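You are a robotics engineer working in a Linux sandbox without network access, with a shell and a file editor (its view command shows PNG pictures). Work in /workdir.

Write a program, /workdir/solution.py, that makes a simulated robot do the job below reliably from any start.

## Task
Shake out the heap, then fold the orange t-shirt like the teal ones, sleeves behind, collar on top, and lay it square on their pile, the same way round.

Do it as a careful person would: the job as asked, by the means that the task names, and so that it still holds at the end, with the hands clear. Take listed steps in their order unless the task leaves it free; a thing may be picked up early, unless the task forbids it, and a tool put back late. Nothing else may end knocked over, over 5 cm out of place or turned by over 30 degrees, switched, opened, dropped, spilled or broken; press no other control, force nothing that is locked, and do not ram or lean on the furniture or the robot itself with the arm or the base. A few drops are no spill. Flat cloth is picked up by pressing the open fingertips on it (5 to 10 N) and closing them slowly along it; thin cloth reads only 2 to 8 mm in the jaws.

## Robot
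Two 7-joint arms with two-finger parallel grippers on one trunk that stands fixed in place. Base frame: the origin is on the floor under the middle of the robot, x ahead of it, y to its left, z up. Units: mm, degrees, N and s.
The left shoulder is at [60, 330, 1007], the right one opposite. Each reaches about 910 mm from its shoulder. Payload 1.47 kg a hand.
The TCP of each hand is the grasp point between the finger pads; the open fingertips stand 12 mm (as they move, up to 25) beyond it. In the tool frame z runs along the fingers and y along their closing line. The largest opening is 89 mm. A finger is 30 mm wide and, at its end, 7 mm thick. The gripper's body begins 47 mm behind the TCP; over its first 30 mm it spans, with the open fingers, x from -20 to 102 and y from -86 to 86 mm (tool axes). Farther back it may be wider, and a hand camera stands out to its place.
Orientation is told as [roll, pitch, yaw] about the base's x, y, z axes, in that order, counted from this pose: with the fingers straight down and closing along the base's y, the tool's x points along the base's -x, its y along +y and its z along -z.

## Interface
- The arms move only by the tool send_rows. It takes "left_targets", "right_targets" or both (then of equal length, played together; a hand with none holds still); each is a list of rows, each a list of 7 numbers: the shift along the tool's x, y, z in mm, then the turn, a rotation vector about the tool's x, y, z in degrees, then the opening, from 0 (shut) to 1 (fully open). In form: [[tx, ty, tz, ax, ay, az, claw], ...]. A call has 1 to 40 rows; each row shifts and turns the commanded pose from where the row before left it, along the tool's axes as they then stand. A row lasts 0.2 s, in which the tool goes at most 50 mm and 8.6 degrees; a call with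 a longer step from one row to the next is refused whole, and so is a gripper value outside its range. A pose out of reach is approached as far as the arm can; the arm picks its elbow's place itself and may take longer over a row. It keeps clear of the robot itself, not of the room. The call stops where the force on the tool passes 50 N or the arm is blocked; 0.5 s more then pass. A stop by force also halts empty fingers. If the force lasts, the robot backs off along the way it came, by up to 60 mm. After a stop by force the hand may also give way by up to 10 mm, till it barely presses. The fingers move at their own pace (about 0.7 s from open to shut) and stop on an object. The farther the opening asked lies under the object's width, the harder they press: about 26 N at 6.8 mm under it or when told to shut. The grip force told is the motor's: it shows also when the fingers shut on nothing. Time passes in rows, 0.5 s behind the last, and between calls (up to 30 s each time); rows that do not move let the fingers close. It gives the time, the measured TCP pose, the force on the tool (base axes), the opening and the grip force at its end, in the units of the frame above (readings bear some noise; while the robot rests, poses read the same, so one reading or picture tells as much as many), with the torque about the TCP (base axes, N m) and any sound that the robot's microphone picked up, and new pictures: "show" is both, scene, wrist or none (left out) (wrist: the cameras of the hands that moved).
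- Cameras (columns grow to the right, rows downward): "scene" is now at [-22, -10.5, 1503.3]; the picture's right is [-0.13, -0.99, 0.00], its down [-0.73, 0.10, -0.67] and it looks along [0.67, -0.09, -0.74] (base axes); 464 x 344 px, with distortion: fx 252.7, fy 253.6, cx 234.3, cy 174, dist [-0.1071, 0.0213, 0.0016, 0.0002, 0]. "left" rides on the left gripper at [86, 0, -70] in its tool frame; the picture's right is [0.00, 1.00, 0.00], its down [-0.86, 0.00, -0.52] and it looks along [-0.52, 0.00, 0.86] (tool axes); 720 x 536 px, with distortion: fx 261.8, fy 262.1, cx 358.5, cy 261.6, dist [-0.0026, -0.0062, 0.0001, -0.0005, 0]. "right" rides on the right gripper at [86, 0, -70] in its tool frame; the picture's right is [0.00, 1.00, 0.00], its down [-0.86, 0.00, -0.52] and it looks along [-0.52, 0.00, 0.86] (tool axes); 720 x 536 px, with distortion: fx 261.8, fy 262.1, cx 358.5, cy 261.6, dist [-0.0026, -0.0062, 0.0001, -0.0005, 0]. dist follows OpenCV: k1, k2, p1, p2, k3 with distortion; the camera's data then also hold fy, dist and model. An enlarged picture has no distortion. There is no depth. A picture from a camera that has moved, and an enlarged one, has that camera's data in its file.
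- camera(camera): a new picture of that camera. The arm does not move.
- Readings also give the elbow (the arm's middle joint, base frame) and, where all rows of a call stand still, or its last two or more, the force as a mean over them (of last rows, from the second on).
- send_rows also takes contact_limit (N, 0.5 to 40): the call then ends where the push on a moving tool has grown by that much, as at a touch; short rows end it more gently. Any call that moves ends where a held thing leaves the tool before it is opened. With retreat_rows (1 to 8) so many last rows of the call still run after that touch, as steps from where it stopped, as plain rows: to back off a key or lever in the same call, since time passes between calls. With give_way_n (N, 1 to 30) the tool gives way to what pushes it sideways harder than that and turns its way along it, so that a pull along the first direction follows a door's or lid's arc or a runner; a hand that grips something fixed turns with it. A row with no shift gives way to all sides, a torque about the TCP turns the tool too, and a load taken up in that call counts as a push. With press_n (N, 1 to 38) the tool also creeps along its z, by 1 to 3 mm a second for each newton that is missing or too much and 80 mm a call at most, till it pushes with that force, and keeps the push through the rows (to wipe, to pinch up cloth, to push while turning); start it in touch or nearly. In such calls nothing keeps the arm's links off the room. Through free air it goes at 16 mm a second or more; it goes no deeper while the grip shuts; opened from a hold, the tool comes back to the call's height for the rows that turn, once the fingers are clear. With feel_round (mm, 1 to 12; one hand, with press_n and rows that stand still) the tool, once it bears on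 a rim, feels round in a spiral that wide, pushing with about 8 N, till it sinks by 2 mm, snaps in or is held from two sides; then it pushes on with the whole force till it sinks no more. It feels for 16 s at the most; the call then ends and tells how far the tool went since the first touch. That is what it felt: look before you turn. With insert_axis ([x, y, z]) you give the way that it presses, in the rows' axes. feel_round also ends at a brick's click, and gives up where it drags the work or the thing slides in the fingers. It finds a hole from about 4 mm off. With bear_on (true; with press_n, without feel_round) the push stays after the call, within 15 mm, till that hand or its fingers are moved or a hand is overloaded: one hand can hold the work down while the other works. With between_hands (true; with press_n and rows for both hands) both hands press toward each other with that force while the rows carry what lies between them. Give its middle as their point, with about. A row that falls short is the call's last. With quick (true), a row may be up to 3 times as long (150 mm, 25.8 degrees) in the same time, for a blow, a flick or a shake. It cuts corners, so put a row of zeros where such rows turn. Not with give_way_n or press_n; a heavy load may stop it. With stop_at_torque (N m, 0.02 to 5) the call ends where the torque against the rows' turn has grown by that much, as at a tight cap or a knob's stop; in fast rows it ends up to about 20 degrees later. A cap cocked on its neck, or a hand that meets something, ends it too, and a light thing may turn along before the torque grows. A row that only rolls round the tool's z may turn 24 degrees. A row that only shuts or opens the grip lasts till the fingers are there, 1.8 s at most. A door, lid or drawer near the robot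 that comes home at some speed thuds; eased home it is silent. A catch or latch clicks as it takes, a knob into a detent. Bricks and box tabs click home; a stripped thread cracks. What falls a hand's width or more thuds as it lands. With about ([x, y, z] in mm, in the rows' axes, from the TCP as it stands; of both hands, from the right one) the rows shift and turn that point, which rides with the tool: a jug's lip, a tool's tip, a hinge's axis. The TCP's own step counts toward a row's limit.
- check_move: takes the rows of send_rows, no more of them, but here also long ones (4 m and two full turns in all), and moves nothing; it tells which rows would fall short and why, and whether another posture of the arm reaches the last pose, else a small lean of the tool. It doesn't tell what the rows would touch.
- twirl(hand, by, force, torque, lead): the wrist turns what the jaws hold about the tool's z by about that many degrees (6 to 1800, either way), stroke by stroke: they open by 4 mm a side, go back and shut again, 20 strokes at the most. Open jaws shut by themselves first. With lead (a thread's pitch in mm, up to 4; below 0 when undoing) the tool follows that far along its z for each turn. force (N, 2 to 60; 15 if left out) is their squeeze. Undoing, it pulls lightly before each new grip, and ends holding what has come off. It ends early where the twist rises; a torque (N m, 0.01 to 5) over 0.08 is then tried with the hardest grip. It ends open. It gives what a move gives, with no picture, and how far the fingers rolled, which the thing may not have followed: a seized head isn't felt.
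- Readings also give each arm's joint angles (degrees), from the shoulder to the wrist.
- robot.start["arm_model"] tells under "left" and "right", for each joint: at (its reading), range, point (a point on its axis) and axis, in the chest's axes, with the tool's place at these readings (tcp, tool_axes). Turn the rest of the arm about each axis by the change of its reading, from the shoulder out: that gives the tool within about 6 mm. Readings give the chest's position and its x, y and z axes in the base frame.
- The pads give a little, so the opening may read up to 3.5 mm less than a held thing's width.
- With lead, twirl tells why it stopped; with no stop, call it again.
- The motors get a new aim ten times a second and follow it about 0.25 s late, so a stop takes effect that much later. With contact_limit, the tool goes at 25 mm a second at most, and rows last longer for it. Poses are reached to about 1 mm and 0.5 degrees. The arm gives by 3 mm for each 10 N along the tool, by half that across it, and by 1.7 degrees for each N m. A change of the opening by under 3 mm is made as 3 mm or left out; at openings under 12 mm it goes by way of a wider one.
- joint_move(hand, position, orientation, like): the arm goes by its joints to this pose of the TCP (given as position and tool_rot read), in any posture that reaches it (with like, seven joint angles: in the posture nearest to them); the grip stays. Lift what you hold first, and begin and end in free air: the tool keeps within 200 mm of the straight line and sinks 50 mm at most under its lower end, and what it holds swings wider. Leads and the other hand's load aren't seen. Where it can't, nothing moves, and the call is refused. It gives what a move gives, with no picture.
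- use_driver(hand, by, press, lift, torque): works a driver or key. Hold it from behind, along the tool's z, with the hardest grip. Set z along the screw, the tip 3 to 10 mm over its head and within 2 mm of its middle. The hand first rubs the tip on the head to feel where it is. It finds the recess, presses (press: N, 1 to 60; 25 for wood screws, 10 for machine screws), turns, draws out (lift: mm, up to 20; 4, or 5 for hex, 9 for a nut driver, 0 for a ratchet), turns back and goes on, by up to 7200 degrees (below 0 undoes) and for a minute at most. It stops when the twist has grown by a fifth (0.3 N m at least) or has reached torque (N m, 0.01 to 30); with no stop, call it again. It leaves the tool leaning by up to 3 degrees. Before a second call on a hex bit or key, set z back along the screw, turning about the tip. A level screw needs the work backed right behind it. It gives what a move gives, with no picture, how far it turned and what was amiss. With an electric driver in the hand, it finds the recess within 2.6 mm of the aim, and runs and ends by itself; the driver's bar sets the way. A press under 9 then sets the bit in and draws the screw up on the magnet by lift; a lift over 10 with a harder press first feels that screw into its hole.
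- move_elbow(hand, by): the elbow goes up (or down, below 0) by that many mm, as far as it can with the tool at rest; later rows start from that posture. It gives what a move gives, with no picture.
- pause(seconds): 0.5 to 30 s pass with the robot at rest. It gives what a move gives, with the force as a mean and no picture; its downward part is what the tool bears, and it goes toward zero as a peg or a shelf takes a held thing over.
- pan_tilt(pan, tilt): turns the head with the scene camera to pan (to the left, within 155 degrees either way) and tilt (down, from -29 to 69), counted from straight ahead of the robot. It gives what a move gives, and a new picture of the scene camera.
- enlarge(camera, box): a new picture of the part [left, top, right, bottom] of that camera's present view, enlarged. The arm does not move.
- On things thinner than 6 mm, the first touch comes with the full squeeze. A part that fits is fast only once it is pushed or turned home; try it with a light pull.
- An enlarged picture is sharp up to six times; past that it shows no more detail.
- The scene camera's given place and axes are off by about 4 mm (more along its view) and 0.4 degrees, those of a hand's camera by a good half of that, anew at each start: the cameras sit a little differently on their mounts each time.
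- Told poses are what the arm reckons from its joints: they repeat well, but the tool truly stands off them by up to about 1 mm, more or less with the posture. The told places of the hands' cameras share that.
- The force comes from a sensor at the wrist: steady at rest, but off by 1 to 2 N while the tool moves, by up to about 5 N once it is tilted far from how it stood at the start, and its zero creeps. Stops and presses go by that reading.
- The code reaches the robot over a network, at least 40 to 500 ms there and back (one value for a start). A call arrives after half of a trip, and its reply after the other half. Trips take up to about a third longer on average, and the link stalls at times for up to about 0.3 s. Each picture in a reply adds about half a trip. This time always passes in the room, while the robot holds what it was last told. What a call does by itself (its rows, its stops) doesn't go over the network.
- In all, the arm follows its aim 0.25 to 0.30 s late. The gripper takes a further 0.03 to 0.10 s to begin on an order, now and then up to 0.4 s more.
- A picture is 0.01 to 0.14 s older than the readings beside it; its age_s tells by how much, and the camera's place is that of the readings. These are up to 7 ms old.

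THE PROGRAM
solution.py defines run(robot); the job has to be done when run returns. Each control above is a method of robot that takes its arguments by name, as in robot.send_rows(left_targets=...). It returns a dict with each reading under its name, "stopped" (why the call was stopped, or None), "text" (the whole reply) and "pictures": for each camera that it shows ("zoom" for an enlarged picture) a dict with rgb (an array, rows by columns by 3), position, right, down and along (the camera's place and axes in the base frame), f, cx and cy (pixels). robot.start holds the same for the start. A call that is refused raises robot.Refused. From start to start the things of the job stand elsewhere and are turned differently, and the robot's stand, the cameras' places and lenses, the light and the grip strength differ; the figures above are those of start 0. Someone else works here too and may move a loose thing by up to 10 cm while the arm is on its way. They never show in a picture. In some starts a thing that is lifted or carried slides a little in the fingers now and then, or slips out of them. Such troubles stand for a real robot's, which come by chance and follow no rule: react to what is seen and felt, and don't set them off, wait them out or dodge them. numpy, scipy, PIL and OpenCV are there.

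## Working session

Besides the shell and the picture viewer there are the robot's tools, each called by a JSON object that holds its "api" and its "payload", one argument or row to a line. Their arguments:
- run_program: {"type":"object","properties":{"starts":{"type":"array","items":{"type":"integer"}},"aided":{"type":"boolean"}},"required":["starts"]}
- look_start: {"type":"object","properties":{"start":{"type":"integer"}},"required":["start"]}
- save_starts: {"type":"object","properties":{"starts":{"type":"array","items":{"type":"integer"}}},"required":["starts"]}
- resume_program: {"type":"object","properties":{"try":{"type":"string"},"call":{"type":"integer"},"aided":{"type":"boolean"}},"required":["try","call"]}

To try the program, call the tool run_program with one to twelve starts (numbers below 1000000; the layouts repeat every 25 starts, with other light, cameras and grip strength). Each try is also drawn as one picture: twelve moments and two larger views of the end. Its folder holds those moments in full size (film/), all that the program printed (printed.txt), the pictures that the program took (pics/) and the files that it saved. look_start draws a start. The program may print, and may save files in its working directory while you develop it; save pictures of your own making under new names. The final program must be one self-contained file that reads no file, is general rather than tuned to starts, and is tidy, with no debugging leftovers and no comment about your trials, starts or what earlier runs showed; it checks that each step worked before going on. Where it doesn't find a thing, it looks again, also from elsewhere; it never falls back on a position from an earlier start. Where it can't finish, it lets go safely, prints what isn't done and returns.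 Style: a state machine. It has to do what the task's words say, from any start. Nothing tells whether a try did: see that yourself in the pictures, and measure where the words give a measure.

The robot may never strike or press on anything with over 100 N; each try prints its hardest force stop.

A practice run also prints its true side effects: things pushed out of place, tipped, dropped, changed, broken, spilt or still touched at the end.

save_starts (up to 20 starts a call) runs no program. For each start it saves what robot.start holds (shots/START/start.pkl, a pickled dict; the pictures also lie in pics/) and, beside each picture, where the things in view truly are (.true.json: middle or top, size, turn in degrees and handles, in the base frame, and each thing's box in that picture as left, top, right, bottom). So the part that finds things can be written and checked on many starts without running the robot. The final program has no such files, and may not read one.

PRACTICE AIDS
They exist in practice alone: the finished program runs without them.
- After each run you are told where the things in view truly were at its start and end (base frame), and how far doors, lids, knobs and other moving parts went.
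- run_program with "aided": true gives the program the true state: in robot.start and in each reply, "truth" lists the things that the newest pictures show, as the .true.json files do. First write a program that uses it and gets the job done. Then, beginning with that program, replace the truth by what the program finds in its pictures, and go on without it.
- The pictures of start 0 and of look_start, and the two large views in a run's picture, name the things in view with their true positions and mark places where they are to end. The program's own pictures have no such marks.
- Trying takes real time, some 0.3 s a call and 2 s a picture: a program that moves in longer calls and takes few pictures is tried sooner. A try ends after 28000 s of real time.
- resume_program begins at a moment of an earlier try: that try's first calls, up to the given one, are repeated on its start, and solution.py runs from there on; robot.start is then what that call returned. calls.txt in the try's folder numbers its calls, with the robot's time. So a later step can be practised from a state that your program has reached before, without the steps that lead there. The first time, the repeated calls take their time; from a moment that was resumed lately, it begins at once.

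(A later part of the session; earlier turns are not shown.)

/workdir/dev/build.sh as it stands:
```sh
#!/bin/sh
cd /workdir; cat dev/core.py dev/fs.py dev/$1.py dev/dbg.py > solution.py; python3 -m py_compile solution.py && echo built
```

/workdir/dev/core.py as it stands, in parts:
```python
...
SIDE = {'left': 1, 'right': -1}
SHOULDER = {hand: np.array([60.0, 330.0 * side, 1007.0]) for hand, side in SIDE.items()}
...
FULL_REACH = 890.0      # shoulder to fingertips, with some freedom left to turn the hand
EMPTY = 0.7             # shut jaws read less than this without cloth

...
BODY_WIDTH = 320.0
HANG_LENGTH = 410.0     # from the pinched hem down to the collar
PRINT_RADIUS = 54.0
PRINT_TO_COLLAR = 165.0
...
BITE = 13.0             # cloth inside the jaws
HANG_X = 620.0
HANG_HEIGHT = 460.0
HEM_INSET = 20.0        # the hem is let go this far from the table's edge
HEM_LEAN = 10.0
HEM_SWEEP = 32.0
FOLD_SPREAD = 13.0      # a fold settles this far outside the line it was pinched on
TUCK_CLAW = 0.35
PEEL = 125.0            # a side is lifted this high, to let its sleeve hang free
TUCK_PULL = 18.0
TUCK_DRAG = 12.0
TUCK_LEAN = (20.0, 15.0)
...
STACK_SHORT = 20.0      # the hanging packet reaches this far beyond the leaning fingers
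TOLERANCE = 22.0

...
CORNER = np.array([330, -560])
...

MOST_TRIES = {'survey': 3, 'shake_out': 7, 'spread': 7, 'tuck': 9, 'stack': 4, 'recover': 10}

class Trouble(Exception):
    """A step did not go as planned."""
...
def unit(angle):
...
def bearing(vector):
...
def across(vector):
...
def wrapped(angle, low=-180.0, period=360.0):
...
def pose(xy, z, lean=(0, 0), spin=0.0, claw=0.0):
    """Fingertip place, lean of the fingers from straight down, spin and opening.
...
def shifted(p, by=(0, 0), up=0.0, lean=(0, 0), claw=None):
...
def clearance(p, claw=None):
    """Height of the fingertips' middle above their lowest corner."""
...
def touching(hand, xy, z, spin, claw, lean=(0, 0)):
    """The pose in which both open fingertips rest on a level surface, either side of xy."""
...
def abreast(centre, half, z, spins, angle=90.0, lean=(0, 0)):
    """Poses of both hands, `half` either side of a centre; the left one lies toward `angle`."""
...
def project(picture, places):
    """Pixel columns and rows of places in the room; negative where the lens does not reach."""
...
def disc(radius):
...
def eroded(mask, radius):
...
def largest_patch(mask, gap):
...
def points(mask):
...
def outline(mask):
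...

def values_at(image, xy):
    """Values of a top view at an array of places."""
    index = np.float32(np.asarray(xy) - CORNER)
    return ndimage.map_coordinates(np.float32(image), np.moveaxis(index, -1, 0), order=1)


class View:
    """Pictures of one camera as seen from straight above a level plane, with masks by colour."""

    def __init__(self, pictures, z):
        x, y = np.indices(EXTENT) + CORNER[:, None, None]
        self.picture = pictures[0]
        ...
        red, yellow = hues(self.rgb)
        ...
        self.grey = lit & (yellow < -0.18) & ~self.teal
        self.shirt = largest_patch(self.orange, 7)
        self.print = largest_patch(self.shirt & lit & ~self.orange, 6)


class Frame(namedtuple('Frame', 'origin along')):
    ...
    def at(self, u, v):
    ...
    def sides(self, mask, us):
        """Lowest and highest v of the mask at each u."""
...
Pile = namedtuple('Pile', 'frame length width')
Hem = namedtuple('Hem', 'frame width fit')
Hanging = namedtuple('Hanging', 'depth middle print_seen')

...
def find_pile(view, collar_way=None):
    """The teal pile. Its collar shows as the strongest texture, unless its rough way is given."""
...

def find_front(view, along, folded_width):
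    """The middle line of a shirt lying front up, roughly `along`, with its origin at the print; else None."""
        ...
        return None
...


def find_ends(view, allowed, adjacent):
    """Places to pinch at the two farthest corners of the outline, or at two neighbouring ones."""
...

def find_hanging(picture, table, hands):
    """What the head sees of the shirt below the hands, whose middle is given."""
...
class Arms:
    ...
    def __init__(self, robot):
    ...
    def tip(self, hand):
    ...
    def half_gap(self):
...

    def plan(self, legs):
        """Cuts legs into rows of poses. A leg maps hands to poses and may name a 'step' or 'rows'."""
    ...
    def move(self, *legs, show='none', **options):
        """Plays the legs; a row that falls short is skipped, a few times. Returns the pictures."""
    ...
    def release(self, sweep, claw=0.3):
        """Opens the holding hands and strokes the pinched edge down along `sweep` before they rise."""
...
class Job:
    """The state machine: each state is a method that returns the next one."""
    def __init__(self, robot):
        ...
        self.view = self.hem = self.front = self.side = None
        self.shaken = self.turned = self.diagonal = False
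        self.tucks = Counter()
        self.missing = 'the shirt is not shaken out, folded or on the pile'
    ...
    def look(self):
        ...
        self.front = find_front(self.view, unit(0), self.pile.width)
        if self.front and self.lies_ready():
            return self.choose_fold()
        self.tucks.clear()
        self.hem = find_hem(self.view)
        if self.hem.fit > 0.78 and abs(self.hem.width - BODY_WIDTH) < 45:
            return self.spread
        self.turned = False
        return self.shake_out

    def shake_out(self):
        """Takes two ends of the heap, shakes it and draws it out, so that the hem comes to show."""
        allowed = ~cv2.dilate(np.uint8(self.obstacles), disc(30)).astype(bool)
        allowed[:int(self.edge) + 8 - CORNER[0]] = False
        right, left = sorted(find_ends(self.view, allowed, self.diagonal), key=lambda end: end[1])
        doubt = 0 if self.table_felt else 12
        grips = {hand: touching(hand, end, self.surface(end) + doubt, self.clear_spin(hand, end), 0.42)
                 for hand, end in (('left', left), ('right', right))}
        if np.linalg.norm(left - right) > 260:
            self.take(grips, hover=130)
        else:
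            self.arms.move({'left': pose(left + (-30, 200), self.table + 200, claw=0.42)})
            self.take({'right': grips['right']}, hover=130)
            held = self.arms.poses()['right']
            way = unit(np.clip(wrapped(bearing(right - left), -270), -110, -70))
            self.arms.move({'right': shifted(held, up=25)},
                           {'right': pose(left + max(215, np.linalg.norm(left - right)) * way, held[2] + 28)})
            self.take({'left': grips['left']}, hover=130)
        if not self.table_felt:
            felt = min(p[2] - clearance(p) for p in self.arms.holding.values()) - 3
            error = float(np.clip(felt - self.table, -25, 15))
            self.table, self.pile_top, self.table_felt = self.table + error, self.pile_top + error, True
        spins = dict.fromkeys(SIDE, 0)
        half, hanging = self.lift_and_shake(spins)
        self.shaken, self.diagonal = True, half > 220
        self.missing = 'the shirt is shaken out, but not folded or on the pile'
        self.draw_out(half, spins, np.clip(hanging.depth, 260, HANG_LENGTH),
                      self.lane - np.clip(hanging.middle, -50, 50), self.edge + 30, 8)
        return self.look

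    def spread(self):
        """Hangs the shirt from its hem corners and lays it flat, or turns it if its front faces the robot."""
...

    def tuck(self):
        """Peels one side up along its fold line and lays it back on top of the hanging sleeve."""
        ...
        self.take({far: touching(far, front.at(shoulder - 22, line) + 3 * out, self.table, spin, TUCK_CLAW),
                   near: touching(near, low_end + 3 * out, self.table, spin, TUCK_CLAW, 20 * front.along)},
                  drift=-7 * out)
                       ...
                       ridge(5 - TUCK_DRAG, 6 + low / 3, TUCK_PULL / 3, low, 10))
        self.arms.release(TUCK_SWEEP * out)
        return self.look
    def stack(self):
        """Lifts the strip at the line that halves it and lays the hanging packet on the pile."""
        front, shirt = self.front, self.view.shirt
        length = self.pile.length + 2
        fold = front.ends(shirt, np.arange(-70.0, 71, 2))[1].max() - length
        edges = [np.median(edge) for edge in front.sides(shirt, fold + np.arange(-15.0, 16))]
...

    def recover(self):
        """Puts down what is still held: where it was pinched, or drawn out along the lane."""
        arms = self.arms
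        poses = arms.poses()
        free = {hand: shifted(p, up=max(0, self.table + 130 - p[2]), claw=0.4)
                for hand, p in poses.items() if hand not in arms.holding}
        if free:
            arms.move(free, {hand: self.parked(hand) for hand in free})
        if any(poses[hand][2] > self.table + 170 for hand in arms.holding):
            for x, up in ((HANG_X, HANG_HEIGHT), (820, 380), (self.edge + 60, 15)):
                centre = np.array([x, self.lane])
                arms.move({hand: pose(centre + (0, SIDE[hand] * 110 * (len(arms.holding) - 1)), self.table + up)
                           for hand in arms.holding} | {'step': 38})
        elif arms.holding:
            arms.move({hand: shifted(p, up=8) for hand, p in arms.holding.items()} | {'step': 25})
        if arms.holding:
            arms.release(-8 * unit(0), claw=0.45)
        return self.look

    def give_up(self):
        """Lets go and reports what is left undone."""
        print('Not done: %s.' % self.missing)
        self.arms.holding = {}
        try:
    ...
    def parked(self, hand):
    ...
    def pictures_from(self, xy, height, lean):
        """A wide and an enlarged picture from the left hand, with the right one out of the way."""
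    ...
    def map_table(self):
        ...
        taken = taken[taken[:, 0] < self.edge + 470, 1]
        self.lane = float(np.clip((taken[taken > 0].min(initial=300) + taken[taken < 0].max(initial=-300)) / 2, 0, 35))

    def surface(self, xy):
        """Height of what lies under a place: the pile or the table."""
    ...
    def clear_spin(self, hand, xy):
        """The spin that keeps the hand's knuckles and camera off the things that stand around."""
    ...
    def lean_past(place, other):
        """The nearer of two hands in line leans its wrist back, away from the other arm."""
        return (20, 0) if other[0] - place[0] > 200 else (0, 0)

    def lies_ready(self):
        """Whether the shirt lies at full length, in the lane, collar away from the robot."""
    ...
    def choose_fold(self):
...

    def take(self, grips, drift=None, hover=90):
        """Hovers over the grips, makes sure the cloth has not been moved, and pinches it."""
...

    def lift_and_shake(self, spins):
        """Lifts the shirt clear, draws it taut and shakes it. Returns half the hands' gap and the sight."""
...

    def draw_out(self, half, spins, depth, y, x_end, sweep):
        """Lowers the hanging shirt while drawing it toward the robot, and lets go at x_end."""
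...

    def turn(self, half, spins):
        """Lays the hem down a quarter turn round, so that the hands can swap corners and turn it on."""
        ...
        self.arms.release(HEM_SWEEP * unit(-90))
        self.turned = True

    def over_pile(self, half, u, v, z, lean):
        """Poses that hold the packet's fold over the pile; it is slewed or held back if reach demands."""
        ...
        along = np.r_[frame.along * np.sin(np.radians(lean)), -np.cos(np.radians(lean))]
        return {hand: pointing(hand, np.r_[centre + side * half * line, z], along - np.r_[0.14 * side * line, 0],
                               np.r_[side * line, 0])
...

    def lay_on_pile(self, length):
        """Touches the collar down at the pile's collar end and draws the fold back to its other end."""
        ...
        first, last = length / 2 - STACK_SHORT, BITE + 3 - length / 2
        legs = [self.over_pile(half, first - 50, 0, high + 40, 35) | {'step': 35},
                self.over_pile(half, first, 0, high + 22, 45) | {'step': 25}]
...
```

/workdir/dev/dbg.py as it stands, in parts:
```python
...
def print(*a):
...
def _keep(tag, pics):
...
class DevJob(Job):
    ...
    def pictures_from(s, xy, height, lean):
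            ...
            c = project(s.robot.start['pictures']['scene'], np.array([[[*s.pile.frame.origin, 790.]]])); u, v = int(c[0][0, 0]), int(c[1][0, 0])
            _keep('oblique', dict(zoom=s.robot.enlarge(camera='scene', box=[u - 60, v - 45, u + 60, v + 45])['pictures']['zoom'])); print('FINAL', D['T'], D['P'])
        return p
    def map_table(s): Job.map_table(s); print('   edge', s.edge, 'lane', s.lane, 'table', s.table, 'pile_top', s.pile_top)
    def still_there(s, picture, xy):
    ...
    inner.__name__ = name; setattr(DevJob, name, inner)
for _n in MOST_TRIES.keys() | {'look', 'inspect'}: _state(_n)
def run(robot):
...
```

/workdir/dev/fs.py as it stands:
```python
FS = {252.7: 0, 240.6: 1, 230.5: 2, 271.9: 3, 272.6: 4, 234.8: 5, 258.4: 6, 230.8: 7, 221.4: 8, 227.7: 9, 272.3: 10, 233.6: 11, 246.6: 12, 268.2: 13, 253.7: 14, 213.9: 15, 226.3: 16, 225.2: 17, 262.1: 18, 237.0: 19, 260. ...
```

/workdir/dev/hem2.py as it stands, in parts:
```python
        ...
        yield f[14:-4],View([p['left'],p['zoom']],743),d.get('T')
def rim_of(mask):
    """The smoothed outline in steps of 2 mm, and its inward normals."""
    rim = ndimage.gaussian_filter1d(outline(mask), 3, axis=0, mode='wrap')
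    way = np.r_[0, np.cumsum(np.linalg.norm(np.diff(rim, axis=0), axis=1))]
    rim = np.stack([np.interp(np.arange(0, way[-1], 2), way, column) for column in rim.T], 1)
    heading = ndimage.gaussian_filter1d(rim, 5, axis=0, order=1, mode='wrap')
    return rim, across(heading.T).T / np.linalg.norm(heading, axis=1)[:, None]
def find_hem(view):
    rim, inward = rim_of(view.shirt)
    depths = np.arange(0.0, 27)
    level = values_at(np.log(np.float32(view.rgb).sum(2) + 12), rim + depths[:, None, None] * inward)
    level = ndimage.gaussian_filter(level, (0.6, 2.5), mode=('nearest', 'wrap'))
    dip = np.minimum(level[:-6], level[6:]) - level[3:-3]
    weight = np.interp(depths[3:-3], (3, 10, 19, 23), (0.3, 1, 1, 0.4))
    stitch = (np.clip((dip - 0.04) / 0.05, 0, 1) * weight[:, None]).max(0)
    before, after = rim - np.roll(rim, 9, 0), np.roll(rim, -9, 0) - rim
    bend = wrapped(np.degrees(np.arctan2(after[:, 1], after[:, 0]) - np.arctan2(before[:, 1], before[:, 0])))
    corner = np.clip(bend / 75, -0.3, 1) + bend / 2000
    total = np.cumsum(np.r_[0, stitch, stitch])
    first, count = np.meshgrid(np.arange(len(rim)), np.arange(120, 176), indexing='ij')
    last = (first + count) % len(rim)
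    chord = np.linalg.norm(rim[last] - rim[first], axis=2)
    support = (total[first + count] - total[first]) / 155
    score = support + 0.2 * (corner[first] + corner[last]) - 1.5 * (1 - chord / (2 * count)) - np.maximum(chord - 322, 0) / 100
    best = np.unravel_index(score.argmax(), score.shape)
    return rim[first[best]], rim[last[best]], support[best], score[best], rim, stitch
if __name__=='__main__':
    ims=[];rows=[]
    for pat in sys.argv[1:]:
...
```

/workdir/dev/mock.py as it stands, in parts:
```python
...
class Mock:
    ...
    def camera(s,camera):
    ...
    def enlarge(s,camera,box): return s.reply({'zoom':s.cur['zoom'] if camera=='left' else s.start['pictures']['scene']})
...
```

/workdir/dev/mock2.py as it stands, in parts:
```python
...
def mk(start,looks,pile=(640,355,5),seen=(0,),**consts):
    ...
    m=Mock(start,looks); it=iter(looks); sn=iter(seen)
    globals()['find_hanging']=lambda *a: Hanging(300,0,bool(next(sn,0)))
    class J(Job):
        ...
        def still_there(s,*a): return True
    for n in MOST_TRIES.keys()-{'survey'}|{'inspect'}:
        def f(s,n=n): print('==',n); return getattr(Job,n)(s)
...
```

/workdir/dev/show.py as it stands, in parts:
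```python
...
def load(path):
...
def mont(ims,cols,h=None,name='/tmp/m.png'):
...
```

View /tmp/m.png

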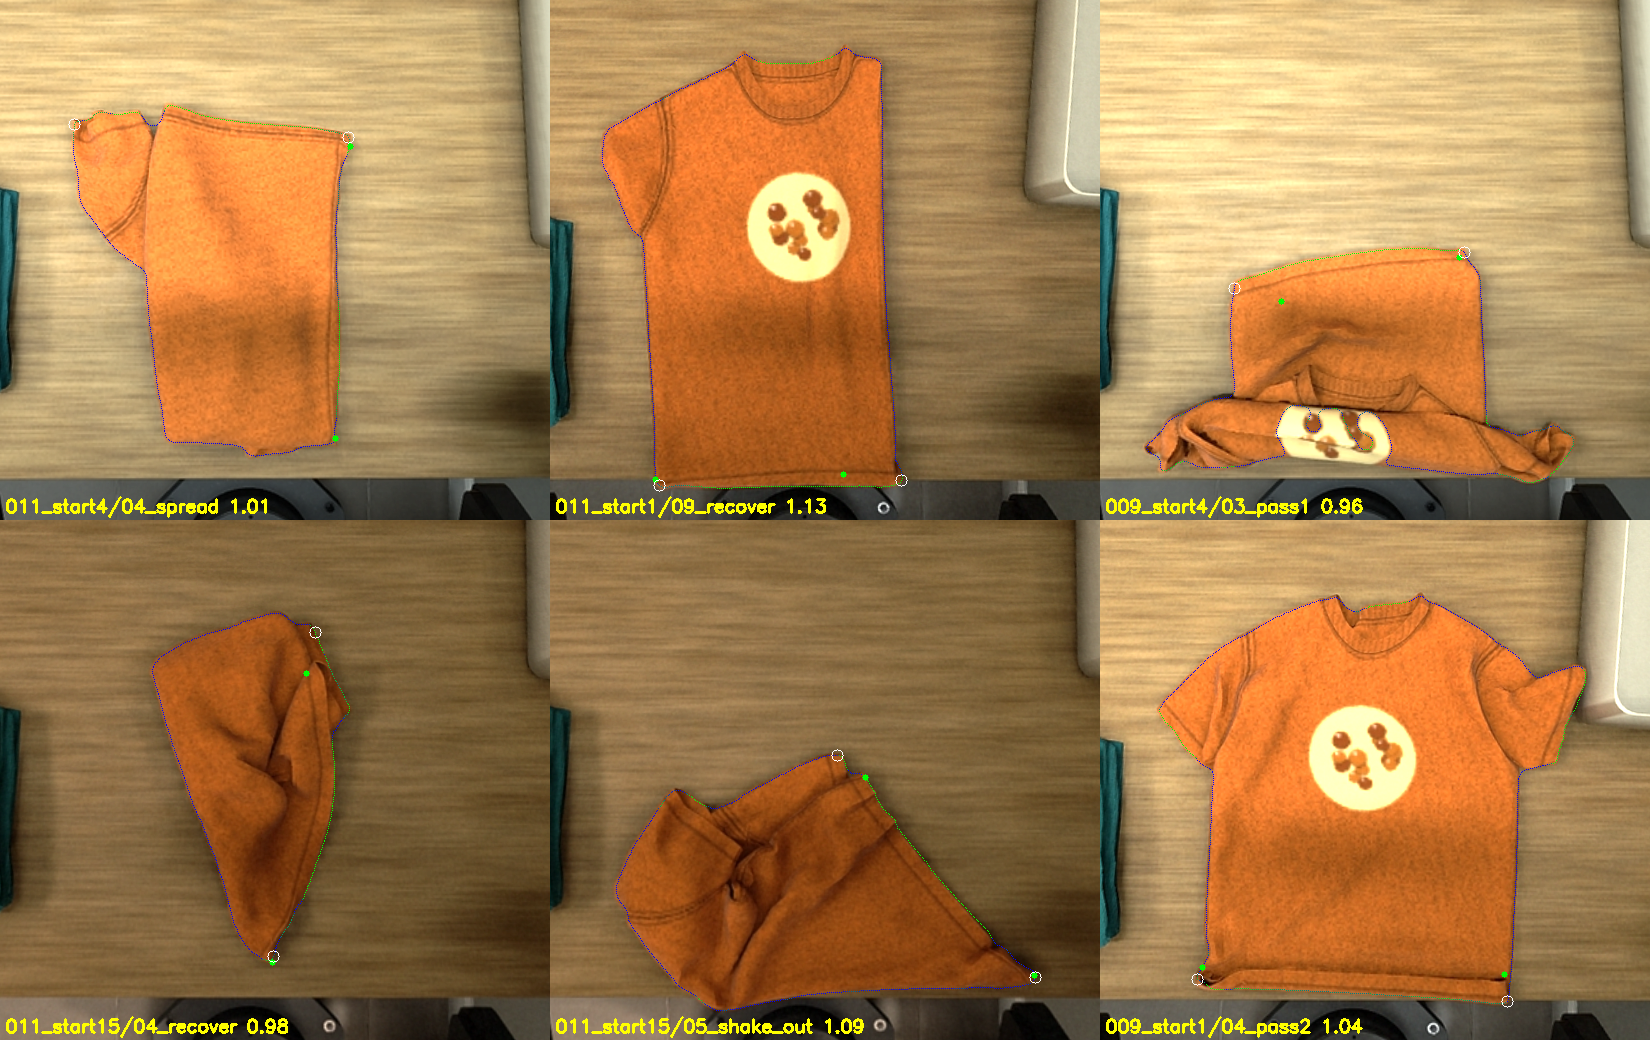

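```bash
cd /workdir; python3 - <<'EOF'
s=open('dev/hem2.py').read()
a=s.index('def find_hem'); b=s.index("if __name__")
s=s[:a]+'''def find_hem(view):
    rim, inward = rim_of(view.shirt)
    depths = np.arange(-2.0, 30)
    level = values_at(np.log(np.float32(view.rgb).sum(2) + 12), rim + depths[:, None, None] * inward)
    level = ndimage.gaussian_filter(level, (0.6, 2.5), mode=('nearest', 'wrap'))
    dip = np.min([np.roll(level, k, 0) for k in KS], 0) - level
    weight = np.interp(depths, (3, 4, 9, 19, 23), (0, 0.5, 1, 1, 0))
    stitch = (np.clip((dip - 0.03) / 0.05, 0, 1) * weight[:, None]).max(0)
    before, after = rim - np.roll(rim, 9, 0), np.roll(rim, -9, 0) - rim
    bend = wrapped(np.degrees(np.arctan2(after[:, 1], after[:, 0]) - np.arctan2(before[:, 1], before[:, 0])))
    corner = np.clip(bend / 75, -0.3, 1) + bend / 2000
    total = np.cumsum(np.r_[0, np.tile(stitch - np.maximum(-bend - 20, 0) / NOTCH, 2)])
    first, count = np.meshgrid(np.arange(len(rim)), np.arange(120, 171), indexing='ij')
    last = (first + count) % len(rim)
    chord = np.linalg.norm(rim[last] - rim[first], axis=2)
    support = (total[first + count] - total[first]) / 155
    score = support + 0.2 * (corner[first] + corner[last]) - 1.5 * (1 - chord / (2 * count)) - np.maximum(chord - 316, 0) / 100
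    best = np.unravel_index(score.argmax(), score.shape)
    return rim[first[best]], rim[last[best]], support[best], score[best], rim, stitch
KS=(-6,-5,-4,-3,3,4); NOTCH=6
'''+s[b:]
open('dev/hem2.py','w').write(s)
EOF
python3 dev/hem2.py '011*/*shake_out*' '011*/*spread*' '011*/*recover*' '011*/02_survey*' '009*/*pass*' 2>&1 | awk '$3>12 || $7<1.0' | awk '{printf "%s | ", $0; if (NR%2==0) print ""}' | sed 's/start//g; s/score/sc/g; s/chord/ch/g'
```

```text
011_14/02_survey err 114 sup 0.25 sc 0.35 ch 216 | 011_15/02_survey err 111 sup 0.21 sc 0.36 ch 213 | 
011_0/02_survey err 115 sup 0.18 sc 0.38 ch 214 | 011_7/02_survey err 112 sup 0.24 sc 0.42 ch 215 | 
011_12/02_survey err 113 sup 0.26 sc 0.43 ch 213 | 011_8/02_survey err 115 sup 0.25 sc 0.43 ch 218 | 
011_10/02_survey err 112 sup 0.30 sc 0.45 ch 213 | 011_5/02_survey err 118 sup 0.28 sc 0.46 ch 218 | 
011_2/05_spread err 341 sup 0.24 sc 0.46 ch 320 | 011_15/08_recover err 133 sup 0.19 sc 0.47 ch 232 | 
011_4/05_spread err 14 sup 0.13 sc 0.50 ch 312 | 011_4/02_survey err 167 sup 0.40 sc 0.54 ch 229 | 
011_2/02_survey err 169 sup 0.45 sc 0.59 ch 245 | 011_2/07_recover err 437 sup 0.34 sc 0.60 ch 315 | 
011_2/08_recover err 437 sup 0.35 sc 0.61 ch 315 | 011_2/06_shake_out err 437 sup 0.34 sc 0.61 ch 316 | 
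011_2/09_recover err 435 sup 0.34 sc 0.62 ch 316 | 011_1/02_survey err 170 sup 0.44 sc 0.65 ch 268 | 
011_3/02_survey err 171 sup 0.44 sc 0.71 ch 249 | 009_2/04_pass2 err 14 sup 0.46 sc 0.71 ch 304 | 
011_4/04_spread err 8 sup 0.40 sc 0.80 ch 304 | 009_4/04_pass2 err 30 sup 0.74 sc 0.86 ch 240 | 
011_15/04_recover err 54 sup 0.54 sc 0.87 ch 266 | 011_1/06_recover err 9 sup 0.48 sc 0.87 ch 312 | 
011_1/05_spread err 8 sup 0.49 sc 0.88 ch 313 | 011_1/07_recover err 7 sup 0.50 sc 0.89 ch 314 | 
011_1/08_recover err 7 sup 0.49 sc 0.90 ch 313 | 011_10/04_spread err 14 sup 0.54 sc 0.91 ch 313 | 
009_4/03_pass1 err 50 sup 0.75 sc 0.96 ch 233 | 011_15/05_shake_out err 35 sup 0.65 sc 0.99 ch 296 | 
011_0/04_spread err 20 sup 0.70 sc 1.00 ch 299 | 009_1/04_pass2 err 26 sup 0.66 sc 1.06 ch 310 | 
011_12/04_spread err 16 sup 0.74 sc 1.07 ch 313 | 011_15/07_shake_out err 30 sup 0.73 sc 1.11 ch 282 | 
009_0/03_pass2 err 17 sup 0.91 sc 1.12 ch 309 | 009_6/04_pass2 err 22 sup 0.91 sc 1.14 ch 310 | 
011_1/09_recover err 58 sup 0.74 sc 1.14 ch 243 | 009_6/03_pass1 err 13 sup 0.89 sc 1.14 ch 289 | 
009_8/03_pass2 err 21 sup 0.91 sc 1.20 ch 299 | 011_5/04_spread err 13 sup 0.85 sc 1.20 ch 311 | 
011_15/06_shake_out err 17 sup 0.95 sc 1.34 ch 300 | 
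```

```bash
cd /workdir; cat > /tmp/i.py <<'EOF'
import sys,re; sys.path.insert(0,'/workdir/dev')
from hem2 import *
ims=[]
for s in (5,7,8,3,4):
    d=pickle.load(open(glob.glob(f'/workdir/runs/011_start{s}/*_final.pkl')[0],'rb')); p=d['pictures']
    v=View([p['left'],p['zoom']],790); print(s,v.wood_red)
    im=v.rgb.copy(); im[v.shirt&~eroded(v.shirt,1)]=(0,255,0); im[v.print&~eroded(v.print,1)]=(0,0,255)
    ims.append(np.ascontiguousarray(im[60:600,700:1150][::-1,::-1]))
mont(ims,5,420)
EOF
python3 /tmp/i.py; grep -h "Not done\|lies folded" runs/011_*/log.txt
```

```text
5 0.27018976
7 0.18695498
8 0.22162867
3 0.23273373
4 0.14684081
Not done: the shirt is shaken out, but not folded or on the pile.
Not done: the shirt is not square on the pile (106 mm off).
Not done: the shirt is not square on the pile (28 mm off).
Not done: the shirt is shaken out, but not folded or on the pile.
Not done: the shirt is shaken out, but not folded or on the pile.
Not done: the shirt is not square on the pile (106 mm off).
Not done: the shirt is not square on the pile (100 mm off).
Not done: the shirt is not square on the pile (34 mm off).
Not done: the shirt is not square on the pile (108 mm off).
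Not done: the shirt is not square on the pile (28 mm off).
```

View /tmp/m.png

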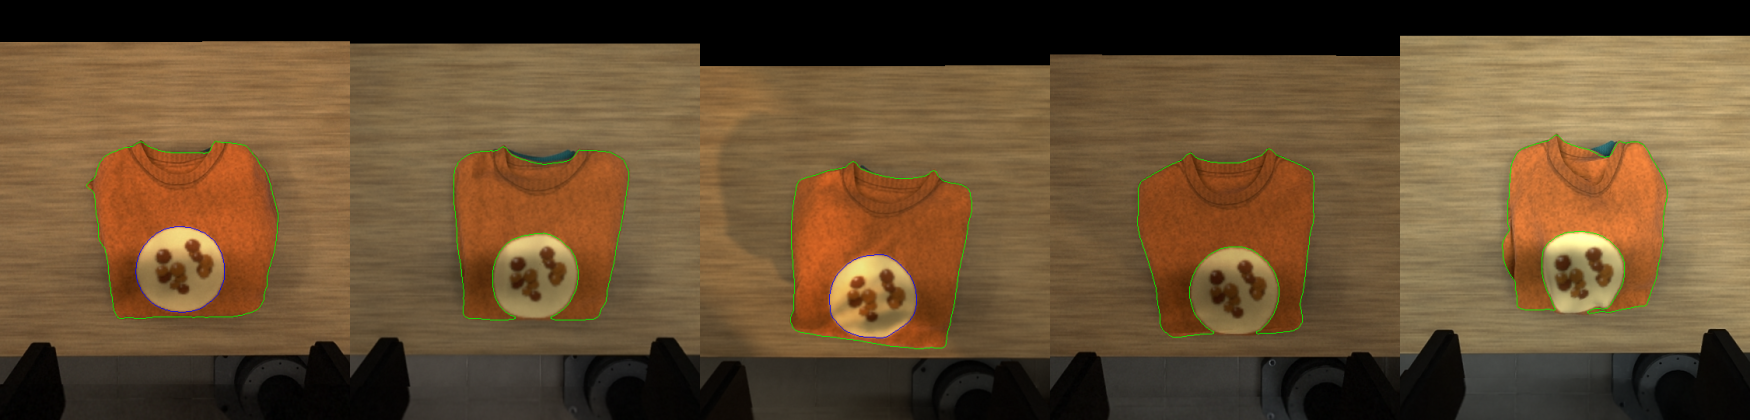

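```bash
cd /workdir; cp dev/core.py dev/core_011.py; python3 - <<'EOF'
s=open('dev/core.py').read()
def rep(a,b,n=1):
    global s
    assert s.count(a)==n,(a,s.count(a)); s=s.replace(a,b)
def between(a,b,new):
    global s
    i=s.index(a); j=s.index(b,i); s=s[:i]+new+s[j:]
between("FOLD_SPREAD = 13.0","TOLERANCE","""RIGHT_LIMIT = -240.0    # low hands stay this side of it
FOLD_SPREAD = 4.0       # a fold settles this far outside the line it was pinched on
TUCK_CLAW = 0.35
PEEL = 125.0            # a side is lifted this high, to let its sleeve hang free
TUCK_PULL = 18.0
TUCK_SWEEP = 20.0
STACK_CLAW = 0.45
STACK_INSET = 30.0
STACK_LEAN = 12.0
STACK_ROLL = 12.0
STACK_EXTRA = 16.0
STACK_PULL = 6.0
STACK_SHORT = 20.0      # the hanging packet reaches this far beyond the leaning fingers
""")
rep("MOST_TRIES = {'survey': 3, 'shake_out': 7, 'spread': 7, 'tuck': 9, 'stack': 4, 'recover': 10}",
    "MOST_TRIES = {'survey': 4, 'shake_out': 14, 'spread': 14, 'tuck': 14, 'stack': 6, 'relay': 3, 'recover': 16}")
rep("def __init__(self, pictures, z):","def __init__(self, pictures, z, gap=7):")
rep("largest_patch(self.orange, 7)","largest_patch(self.orange, gap)")
rep("Hem = namedtuple('Hem', 'frame width fit')\n","Hem = namedtuple('Hem', 'corners inward')\n")
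rep('''def values_at(image, xy):''','''def rim_of(mask):
    """The smoothed outline in steps of 2 mm, and its inward normals."""
    rim = ndimage.gaussian_filter1d(outline(mask), 3, axis=0, mode='wrap')
    way = np.r_[0, np.cumsum(np.linalg.norm(np.diff(rim, axis=0), axis=1))]
    rim = np.stack([np.interp(np.arange(0, way[-1], 2), way, column) for column in rim.T], 1)
    heading = ndimage.gaussian_filter1d(rim, 5, axis=0, order=1, mode='wrap')
    return rim, across(heading.T).T / np.linalg.norm(heading, axis=1)[:, None]


def values_at(image, xy):''')
between("def find_hem(view):","def find_front",'''def find_hem(view, expected):
    """Places to pinch at the ends of a straight edge that a single stitch line runs along; else None."""
    rim, inward = rim_of(view.shirt)
    depths = np.arange(-2.0, 30)
    level = values_at(np.log(np.float32(view.rgb).sum(2) + 12), rim + depths[:, None, None] * inward)
    level = ndimage.gaussian_filter(level, (0.6, 2.5), mode=('nearest', 'wrap'))
    dip = np.min([np.roll(level, k, 0) for k in (-6, -5, -4, -3, 3, 4)], 0) - level
    weight = np.interp(depths, (3, 4, 9, 19, 23), (0, 0.5, 1, 1, 0))
    stitch = (np.clip((dip - 0.03) / 0.05, 0, 1) * weight[:, None]).max(0)
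    before, after = rim - np.roll(rim, 9, 0), np.roll(rim, -9, 0) - rim
    bend = wrapped(np.degrees(np.arctan2(*after.T[::-1]) - np.arctan2(*before.T[::-1])))
    corner = np.clip(bend / 75, -0.3, 1) + bend / 2000
    total = np.cumsum(np.r_[0, np.tile(stitch - np.maximum(-bend - 20, 0) / 6, 2)])
    first, count = np.meshgrid(np.arange(len(rim)), np.arange(120, 171), indexing='ij')
    last = (first + count) % len(rim)
    chord = np.linalg.norm(rim[last] - rim[first], axis=2)
    score = ((total[first + count] - total[first]) / 155 + 0.2 * (corner[first] + corner[last])
             - 1.5 * (1 - chord / (2 * count)) - np.maximum(chord - BODY_WIDTH + 4, 0) / 100)
    if expected is not None:
        score += 0.35 * (np.linalg.norm((rim[first] + rim[last]) / 2 - expected, axis=2) < 55)
    best = np.unravel_index(score.argmax(), score.shape)
    if score[best] < 0.78:
        return None
    first, last = first[best], last[best]
    way = unit(bearing(across(rim[last] - rim[first])))
    return Hem([rim[index % len(rim)] + 12 * way for index in (first + 8, last - 8)], way)


''')
between("def find_ends(view","def find_hanging",'''def find_ends(view, allowed, side):
    """Places to pinch at the outline's two farthest points, or at its far point and one side's near corner."""
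    rim = outline(view.shirt)[::2]
    rim = rim[values_at(allowed, rim) > 0.5]
    if len(rim) < 10:
        raise Trouble('no edge of the shirt can be reached')
    if side is None:
        distances = cdist(rim, rim)
        ends = rim[list(np.unravel_index(distances.argmax(), distances.shape))]
    else:
        far = rim[rim[:, 0].argmax()]
        side = side or np.sign(rim[:, 1].min() + rim[:, 1].max() - 2 * far[1])
        ends = far, rim[(rim @ (-0.6, side)).argmax()]
    cloth = points(view.shirt)
    return [cloth[np.linalg.norm(cloth - end, axis=1) < 32].mean(0) for end in ends]


''')
rep('''    def plan(self, legs):''','''    def raise_elbows(self):
        for hand in SIDE:
            if self.reading[hand + '_elbow'][1] * SIDE[hand] > SHOULDER['left'][1] + 10:
                self.reading = self.robot.move_elbow(hand=hand, by=60)

    def plan(self, legs):''')
rep('''        self.shaken = self.turned = self.diagonal = False
''','''        self.hem_place = self.fresh_side = None
        self.shaken = self.turned = False
        self.spreads = 0
''')
between("        if self.front and self.lies_ready():","    def tuck(self):",'''        if self.front and self.lies_ready():
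            self.spreads = 0
            return self.choose_fold()
        self.tucks.clear()
        self.hem, self.hem_place = find_hem(self.view, self.hem_place), None
        if self.hem and self.spreads < 4:
            return self.spread
        return self.shake_out

    def shake_out(self):
        """Takes two ends of the heap, shakes it and draws it out, so that the hem comes to show."""
        allowed = ~cv2.dilate(np.uint8(self.obstacles), disc(30)).astype(bool)
        allowed[:int(self.edge) + 8 - CORNER[0]] = allowed[FARTHEST_PINCH - CORNER[0]:] = False
        far, other = find_ends(self.view, allowed, self.fresh_side)
        fresh = 0 if self.fresh_side is None else np.sign(far[1] - other[1])
        self.fresh_side, self.turned, self.spreads = None, False, 0
        self.take_ends(dict(zip(SIDE, sorted((far, other), key=lambda end: -end[1]))))
        if not self.table_felt:
            felt = min(p[2] - clearance(p) for p in self.arms.holding.values()) - 3
            error = float(np.clip(felt - self.table, -25, 15))
            self.table, self.pile_top, self.table_felt = self.table + error, self.pile_top + error, True
        spins = dict.fromkeys(SIDE, 0)
        half, hanging = self.lift_and_shake(spins)
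        self.shaken = True
        self.missing = 'the shirt is shaken out, but not folded or on the pile'
        self.draw_out(half, spins, hanging, self.edge + 30, 8)
        self.fresh_side = fresh
        return self.look

    def spread(self):
        """Hangs the shirt from its hem corners and lays it flat, or turns it if its front faces the robot."""
        corners, inward = np.maximum(self.hem.corners, (self.edge + 12, -np.inf)), self.hem.inward
        right, left = sorted(corners, key=lambda corner: -corner[0] if self.turned else corner[1])
        spin = wrapped(bearing(inward) + 90, -60, 180)
        self.fresh_side, self.turned, self.spreads = None, False, self.spreads + 1
        self.take({hand: touching(hand, corner, self.surface(corner), spin, 0.35, self.lean_past(corner, other))
                   for hand, corner, other in (('left', left, right), ('right', right, left))}, drift=15 * inward)
        spins = dict.fromkeys(SIDE, 90 * np.sign(spin + wrapped(90 - bearing(left - right))))
        half, hanging = self.lift_and_shake(spins)
        if abs(2 * half - HEM_GRIP) > 35 or hanging.depth < HANG_LENGTH - 45:
            print('spread: the shirt does not hang from both hem corners')
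            self.draw_out(half, spins, hanging, self.edge + 30, 8)
            self.fresh_side, self.spreads = 0, self.spreads + 1
        elif hanging.print_seen:
            self.turn(half, spins)
        else:
            self.draw_out(half, spins, Hanging(HANG_LENGTH, 0, False), self.edge + HEM_INSET, HEM_SWEEP)
            self.hem_place = np.array([self.edge, self.lane])
        return self.look

''')
rep("HANG_LENGTH = 410.0     # from the pinched hem down to the collar\n","HEM_GRIP = 295.0        # between the hands, when they hold the hem's corners\nHANG_LENGTH = 410.0     # from the pinched hem down to the collar\n")
rep("EMPTY = 0.7 ","FARTHEST_PINCH = 870\nEMPTY = 0.7 ")
between("                   near: touching(near, low_end","        self.arms.release(TUCK_SWEEP",'''                   near: touching(near, low_end + 3 * out, self.table, spin, TUCK_CLAW, NEAR_LEAN * front.along)},
                  drift=-7 * out)
        held = self.arms.poses()
        self.tucks[side] += 1
        self.arms.move(*({hand: shifted(p, front.along * pull * (0.5 if hand == far else -0.5) - out * inward, up)
                          for hand, p in held.items()} | {'step': step}
                         for inward, up, pull, step in TUCK_PATH))
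''')
rep("TUCK_PULL = 18.0\n","")
rep("PEEL = 125.0            # a side is lifted this high, to let its sleeve hang free\n",
    "NEAR_LEAN = 30.0\nTUCK_PATH = ((10, 22, 9, 15), (62, 69, 18, 30), (117, 125, 18, 30), (117, 125, 18, 30), (58, 58, 18, 22),\n             (22, 20, 18, 16), (5, 7, 6, 10))       # inward, up, pull, step\n")
between("        length = self.pile.length + 2\n","    def recover(self):",'''        length = self.pile.length + STACK_EXTRA
        self.take_fold(front, shirt, front.ends(shirt, np.arange(-70.0, 71, 2))[1].max() - length - 4, self.table)
        held = self.arms.poses()
        self.missing = 'the shirt is not folded on the pile'
        self.arms.move(*({hand: shifted(p, front.along * ahead + across(front.along) * SIDE[hand] * STACK_PULL / 2, up,
                                        -across(front.along) * SIDE[hand] * (STACK_ROLL - STACK_LEAN))
                          for hand, p in held.items()} | {'step': 30}
                         for ahead, up in ((10, 35), (60, 140), (100, 240), (60, self.pile_top - self.table + 280))))
        self.lay_on_pile()
        return self.inspect

    def inspect(self):
        """Measures the packet against the pile."""
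        frame, length, width = self.pile
        self.view = view = View(self.pictures_from(frame.origin - (40, 0), 290, 18), self.pile_top + 12, gap=35)
        low, high = frame.sides(view.shirt, np.arange(-0.4 * length, 0.33 * length, 4))
        near, far = frame.ends(view.shirt, np.arange(-0.37 * width, 0.37 * width, 4))
        errors = np.r_[low + width / 2, high - width / 2, near + length / 2, far.max() - length / 2]
        self.front = front = find_front(view, frame.along, width)
        if front and abs(errors).max() < TOLERANCE and front.along @ frame.along > np.cos(np.radians(12)):
            print('The shirt lies folded on the pile, within %.0f mm of its edges.' % abs(errors).max())
            return self.finish
        self.missing = 'the shirt is not square on the pile (%.0f mm off)' % abs(errors).max()
        return self.give_up

''')
between("        arms = self.arms\n        poses = arms.poses()\n        free =","    def give_up(self):",'''        arms = self.arms
        arms.raise_elbows()
        poses = arms.poses()
        free = {hand: shifted(p, up=max(0, self.table + 130 - p[2]), claw=0.4)
                for hand, p in poses.items() if hand not in arms.holding}
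        if free:
            arms.move(free, {hand: self.parked(hand) for hand in free})
        if any(np.linalg.norm(poses[hand][:3] - p[:3]) > 210 for hand, p in arms.holding.items()):
            half = min(arms.half_gap(), 200) * (len(arms.holding) - 1)
            high = self.table + HANG_HEIGHT + 40
            arms.move({hand: shifted(poses[hand], up=max(0, high - 100 - poses[hand][2])) for hand in arms.holding},
                      *({hand: pose((x, self.lane + SIDE[hand] * half), z, spin=poses[hand][5]) for hand in arms.holding}
                        | {'step': 38} for x, z in ((HANG_X, high), (850, high - 30), (self.edge + 40, self.table + 15))))
            self.fresh_side = None
        elif arms.holding:
            arms.move({hand: shifted(p, up=8) for hand, p in arms.holding.items()} | {'step': 25})
        if arms.holding:
            arms.release(-8 * unit(0), claw=0.45)
        return self.look

''')
rep("taken[taken < 0].max(initial=-300)) / 2, 0, 35))","taken[taken < 0].max(initial=-300)) / 2, 0, 20))")
rep("        return (20, 0) if other[0] - place[0] > 200 else (0, 0)","        return (NEAR_LEAN, 0) if other[0] - place[0] > 200 else (0, 0)")
rep("    def take(self, grips, drift=None, hover=90):","    def take(self, grips, drift=None, hover=65):")
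rep('''    def lift_and_shake(self, spins):''','''    def take_ends(self, ends):
        """Pinches two ends; if they lie too close for that, the first is drawn aside before the second."""
        doubt = 0 if self.table_felt else 12
        grips = {hand: touching(hand, end, self.surface(end) + doubt, self.clear_spin(hand, end), 0.42)
                 for hand, end in ends.items()}
        if ends['left'][1] - ends['right'][1] > 230:
            self.take(grips, hover=130)
            return
        first, second = ('right', 'left') if ends['left'][1] > 0 else ('left', 'right')
        side = SIDE[first]
        self.arms.move({second: pose((540, side * min(side * ends[first][1] - 300, -210)), self.table + 200, claw=0.42)})
        self.take({first: grips[first]}, hover=130)
        held = self.arms.poses()[first]
        way = unit(side * np.clip(abs(bearing(ends[first] - ends[second])), 70, 110))
        place = np.maximum(ends[second] + 215 * way, (self.edge + 20, -np.inf))
        height = max(held[2], self.surface(place)) + 28
        self.arms.move({first: pose(held, height, held[3:5], held[5])}, {first: pose(place, height)})
        self.take({second: grips[second]}, hover=130)

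    def take_fold(self, front, shirt, u, z):
        """Pinches a strip or packet near both its sides at u, with pleats that run across it."""
        edges = [np.median(edge) for edge in front.sides(shirt, u + np.arange(-5.0, 25))]
        self.take({hand: touching(hand, front.at(u, edges[side > 0] - STACK_INSET * side), z,
                                  bearing(front.along) + 90 * side, STACK_CLAW, -STACK_LEAN * side * across(front.along))
                   for hand, side in SIDE.items()}, drift=7 * front.along, hover=90)

    def lift_and_shake(self, spins):''')
between("    def draw_out(self,","    def turn(self",'''    def draw_out(self, half, spins, hanging, x_end, sweep):
        """Lowers the hanging shirt while drawing it toward the robot, and lets go at x_end, clear of the pile."""
        depth, y = np.clip(hanging.depth, 220, HANG_LENGTH), self.lane - np.clip(hanging.middle, -50, 50)
        frame, length, width = self.pile
        left = min(y + half, frame.at(np.array([-length, length]) / 2, -width / 2)[:, 1].min() - 40)
        right = max(left - 2 * half, RIGHT_LIMIT)
        y_end, half_end = (left + right) / 2, (left - right) / 2
        last = abreast(np.array([x_end, y_end]), half_end, self.table + 30, spins, lean=(HEM_LEAN, 0))
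        for p in last.values():
            p[2] = self.table + 5 + clearance(p, 0.3)
        first = np.array([min(x_end + depth + 15, 895), y, self.table + depth + 15, half])
        legs = []
        for share in (0, 0, 1 / 3, 2 / 3, 1):
            x, y, z, half = first + share * (np.array([x_end + 35, y_end, last['left'][2] + 22, half_end]) - first)
            legs.append(abreast(np.array([x, y]), half, z, spins, lean=(HEM_LEAN * share, 0)) | {'step': 38 if share else 48})
        self.arms.move(*legs, last | {'step': 20})
        self.arms.release(-sweep * unit(0))

''')
rep("        self.turned = True\n","        self.turned, self.hem_place = True, np.array([x, self.lane - 65])\n")
rep("along - np.r_[0.14 * side * line, 0]","along - np.r_[np.tan(np.radians(STACK_ROLL)) * side * line, 0]")
between("    def lay_on_pile(self, length):","        legs = [self.over_pile(half, first - 50",'''    def lay_on_pile(self):
        """Touches the collar down at the pile's collar end and draws the fold back to its other end."""
        arms, half, length = self.arms, self.arms.half_gap(), self.pile.length
        high = self.pile_top + length + STACK_EXTRA - BITE
        picture = arms.move(self.over_pile(half, -length / 2 - 30, 0, high + 55, 20) | {'step': 35}, show='wrist')['left']
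        seen = find_pile(View([picture], self.pile_top - 15), self.pile.frame.along)
        if seen and abs(seen.length - length) + abs(seen.width - self.pile.width) < 25:
            if np.linalg.norm(seen.frame.at(100, 0) - self.pile.frame.at(100, 0)) > 15:
                self.pile = self.pile._replace(frame=seen.frame)
        first, last = length / 2 - STACK_SHORT, BITE - length / 2
''')
open('dev/core.py','w').write(s)

d=open('dev/dbg.py').read()
d=d.replace("MOST_TRIES.keys() | {'look', 'inspect'}","[n for n in MOST_TRIES.keys() | {'look', 'inspect'} if hasattr(Job, n)]")
d=d.replace("print('FINAL', D['T'], D['P'])","print('FINAL', D['T'] and {k: D['T'][k] for k in ('corners', 'top_z', 'neck')}, D['P'] and (D['P']['centre'], D['P']['yaw']))")
d=d.replace("    def map_table(s)","""    def lay_on_pile(s):
        l = s.robot.camera(camera='scene'); c = project(l['pictures']['scene'], ((s.arms.tip('left') + s.arms.tip('right')) / 2 - (0, 0, 120))[None, None]); u, v = int(c[0][0, 0]), int(c[1][0, 0])
        _keep('carry', dict(zoom=s.robot.enlarge(camera='scene', box=[u - 70, v - 52, u + 70, v + 52])['pictures']['zoom'])); print('   CARRY', D['T'] and D['T']['own_corners'])
        return Job.lay_on_pile(s)
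    def map_table(s)""")
open('dev/dbg.py','w').write(d)
EOF
cat > dev/v11.py <<'EOF'
LIMIT = 260; TRUST = True
VARS = {0: {}, 5: dict(STACK_INSET=15., STACK_LEAN=8., STACK_ROLL=8.), 7: dict(STACK_INSET=42., STACK_LEAN=15., STACK_ROLL=15.),
        8: dict(STACK_INSET=15., STACK_LEAN=8., STACK_ROLL=30.), 10: dict(STACK_ROLL=30.), 12: dict(STACK_PULL=0.),
        14: dict(STACK_PULL=14.), 20: dict(STACK_INSET=52., STACK_LEAN=18., STACK_ROLL=18.), 22: dict(STACK_INSET=42., STACK_LEAN=15., STACK_ROLL=30.),
        15: dict(limit=400), 2: dict(FOLD_SPREAD=-2.), 1: dict(FOLD_SPREAD=10., STACK_INSET=38., STACK_LEAN=15., STACK_ROLL=15.)}
EOF
dev/build.sh v11; sed -i "s/for n in MOST_TRIES.keys()-{'survey'}|{'inspect'}:/for n in MOST_TRIES.keys()-{'survey','relay'}|{'inspect'}:/; s/Hanging(300,0,bool(next(sn,0)))/Hanging(410,0,bool(next(sn,0)))/" dev/mock2.py; cat dev/mock.py | head -50
```

```text
built
"""Dry run: integrates rows, checks limits and reach; pictures are canned."""
import pickle, sys, os, glob, numpy as np
from scipy.spatial.transform import Rotation as Rot
R0=np.diag([-1.,1,-1]); SH={'left':np.array([60.,330,1007]),'right':np.array([60.,-330,1007])}
class Mock:
    class Refused(Exception): pass
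    def __init__(s,start,looks):
        s.start=pickle.load(open(f'/workdir/shots/{start}/start.pkl','rb')); s.looks=looks; s.k=-1; s.t=0; s.calls=0
        import json; s.truth=json.load(open(f'/workdir/shots/{start}/pics/000_scene.true.json'))['things']+[dict(name='teal',centre=[640,355,771],yaw=-85)]
        s.start['truth']=s.truth
        s.p={h:np.array(s.start[h+'_position']) for h in SH}; s.R={h:R0.copy() for h in SH}; s.c={h:1 for h in SH}; s.F=0
    def reply(s,pics={},stopped=None):
        d=dict(s.start); d.update(clock=s.t,text='',pictures=pics,truth=s.truth,stopped=stopped); s.calls+=1
        for h in SH:
            d[h+'_position']=list(s.p[h]); d[h+'_tool_rot']=list(Rot.from_matrix(s.R[h]@R0).as_euler('xyz',degrees=True)); d[h+'_opening']=max(5,89*s.c[h]); d[h+'_ft_force']=[0,0,s.F]
        return d
    def send_rows(s,left_targets=None,right_targets=None,quick=False,show='none',contact_limit=None,press_n=None,**k):
        T={h:r for h,r in (('left',left_targets),('right',right_targets)) if r}
        n=len(next(iter(T.values()))); assert 1<=n<=40 and all(len(r)==n for r in T.values())
        st=None
        if contact_limit: n=(n+1)//2; st='the force on the tool changed by as much as was asked'
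        for i in range(n):
            for h,r in T.items():
                w=np.array(r[i]); m=3 if quick else 1; assert np.isfinite(w).all()
                assert np.linalg.norm(w[:3])<=50*m and np.linalg.norm(w[3:6])<=8.6*m and 0<=w[6]<=1,w
                s.p[h]=s.p[h]+s.R[h]@w[:3]; s.R[h]=s.R[h]@Rot.from_rotvec(w[3:6],degrees=True).as_matrix(); s.c[h]=w[6]
                z=s.R[h][:,2]; a=s.p[h]-247*z-SH[h]; sp=np.hypot(a@z,np.sqrt(a@a-(a@z)**2)-76)
                if sp>640: print('REACH call',s.calls,h,s.p[h].round(),round(sp))
                for c in [(102,86,-47),(102,-86,-47),(102,0,-47)]:
                    if (s.p[h]+s.R[h]@(np.array(c)*[1,.6,1]))[2]<745 and s.p[h][0]>440: print('BODY low',s.calls,h,s.p[h].round())
            if np.linalg.norm(s.p['left']-s.p['right'])<110: print('CLOSE',s.calls,s.p)
        s.t+=.2*n+.7; s.F=7 if press_n else 0
        return s.reply(s.start['pictures'],st)
    def joint_move(s,hand,position,orientation,like=None):
        s.p[hand]=np.array(position,float); s.R[hand]=Rot.from_euler('xyz',orientation,degrees=True).as_matrix()@R0; s.t+=4; return s.reply()
    def camera(s,camera):
        if camera!='left': return s.reply(s.start['pictures'])
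        s.k=min(s.k+1,len(s.looks)-1); d=pickle.load(open(s.looks[s.k],'rb')); p=d['pictures']; s.cur=p
        return s.reply({camera:p.get('left',p['zoom'])})
    def enlarge(s,camera,box): return s.reply({'zoom':s.cur['zoom'] if camera=='left' else s.start['pictures']['scene']})
    def pan_tilt(s,pan,tilt): return s.reply(s.start['pictures'])
    def pause(s,seconds): s.t+=seconds; return s.reply()
if __name__=='__main__':
    looks=[os.path.abspath(x) for x in sys.argv[2:]]; src=open('/workdir/solution.py').read()
    os.makedirs('/tmp/mock',exist_ok=True); os.chdir('/tmp/mock')
    for st in sys.argv[1].split(','):
        g={'__name__':'solution'}; exec(compile(src,'/workdir/solution.py','exec'),g); m=Mock(int(st),looks); g['run'](m); print(st,'ok t',round(m.t),'calls',m.calls)
```

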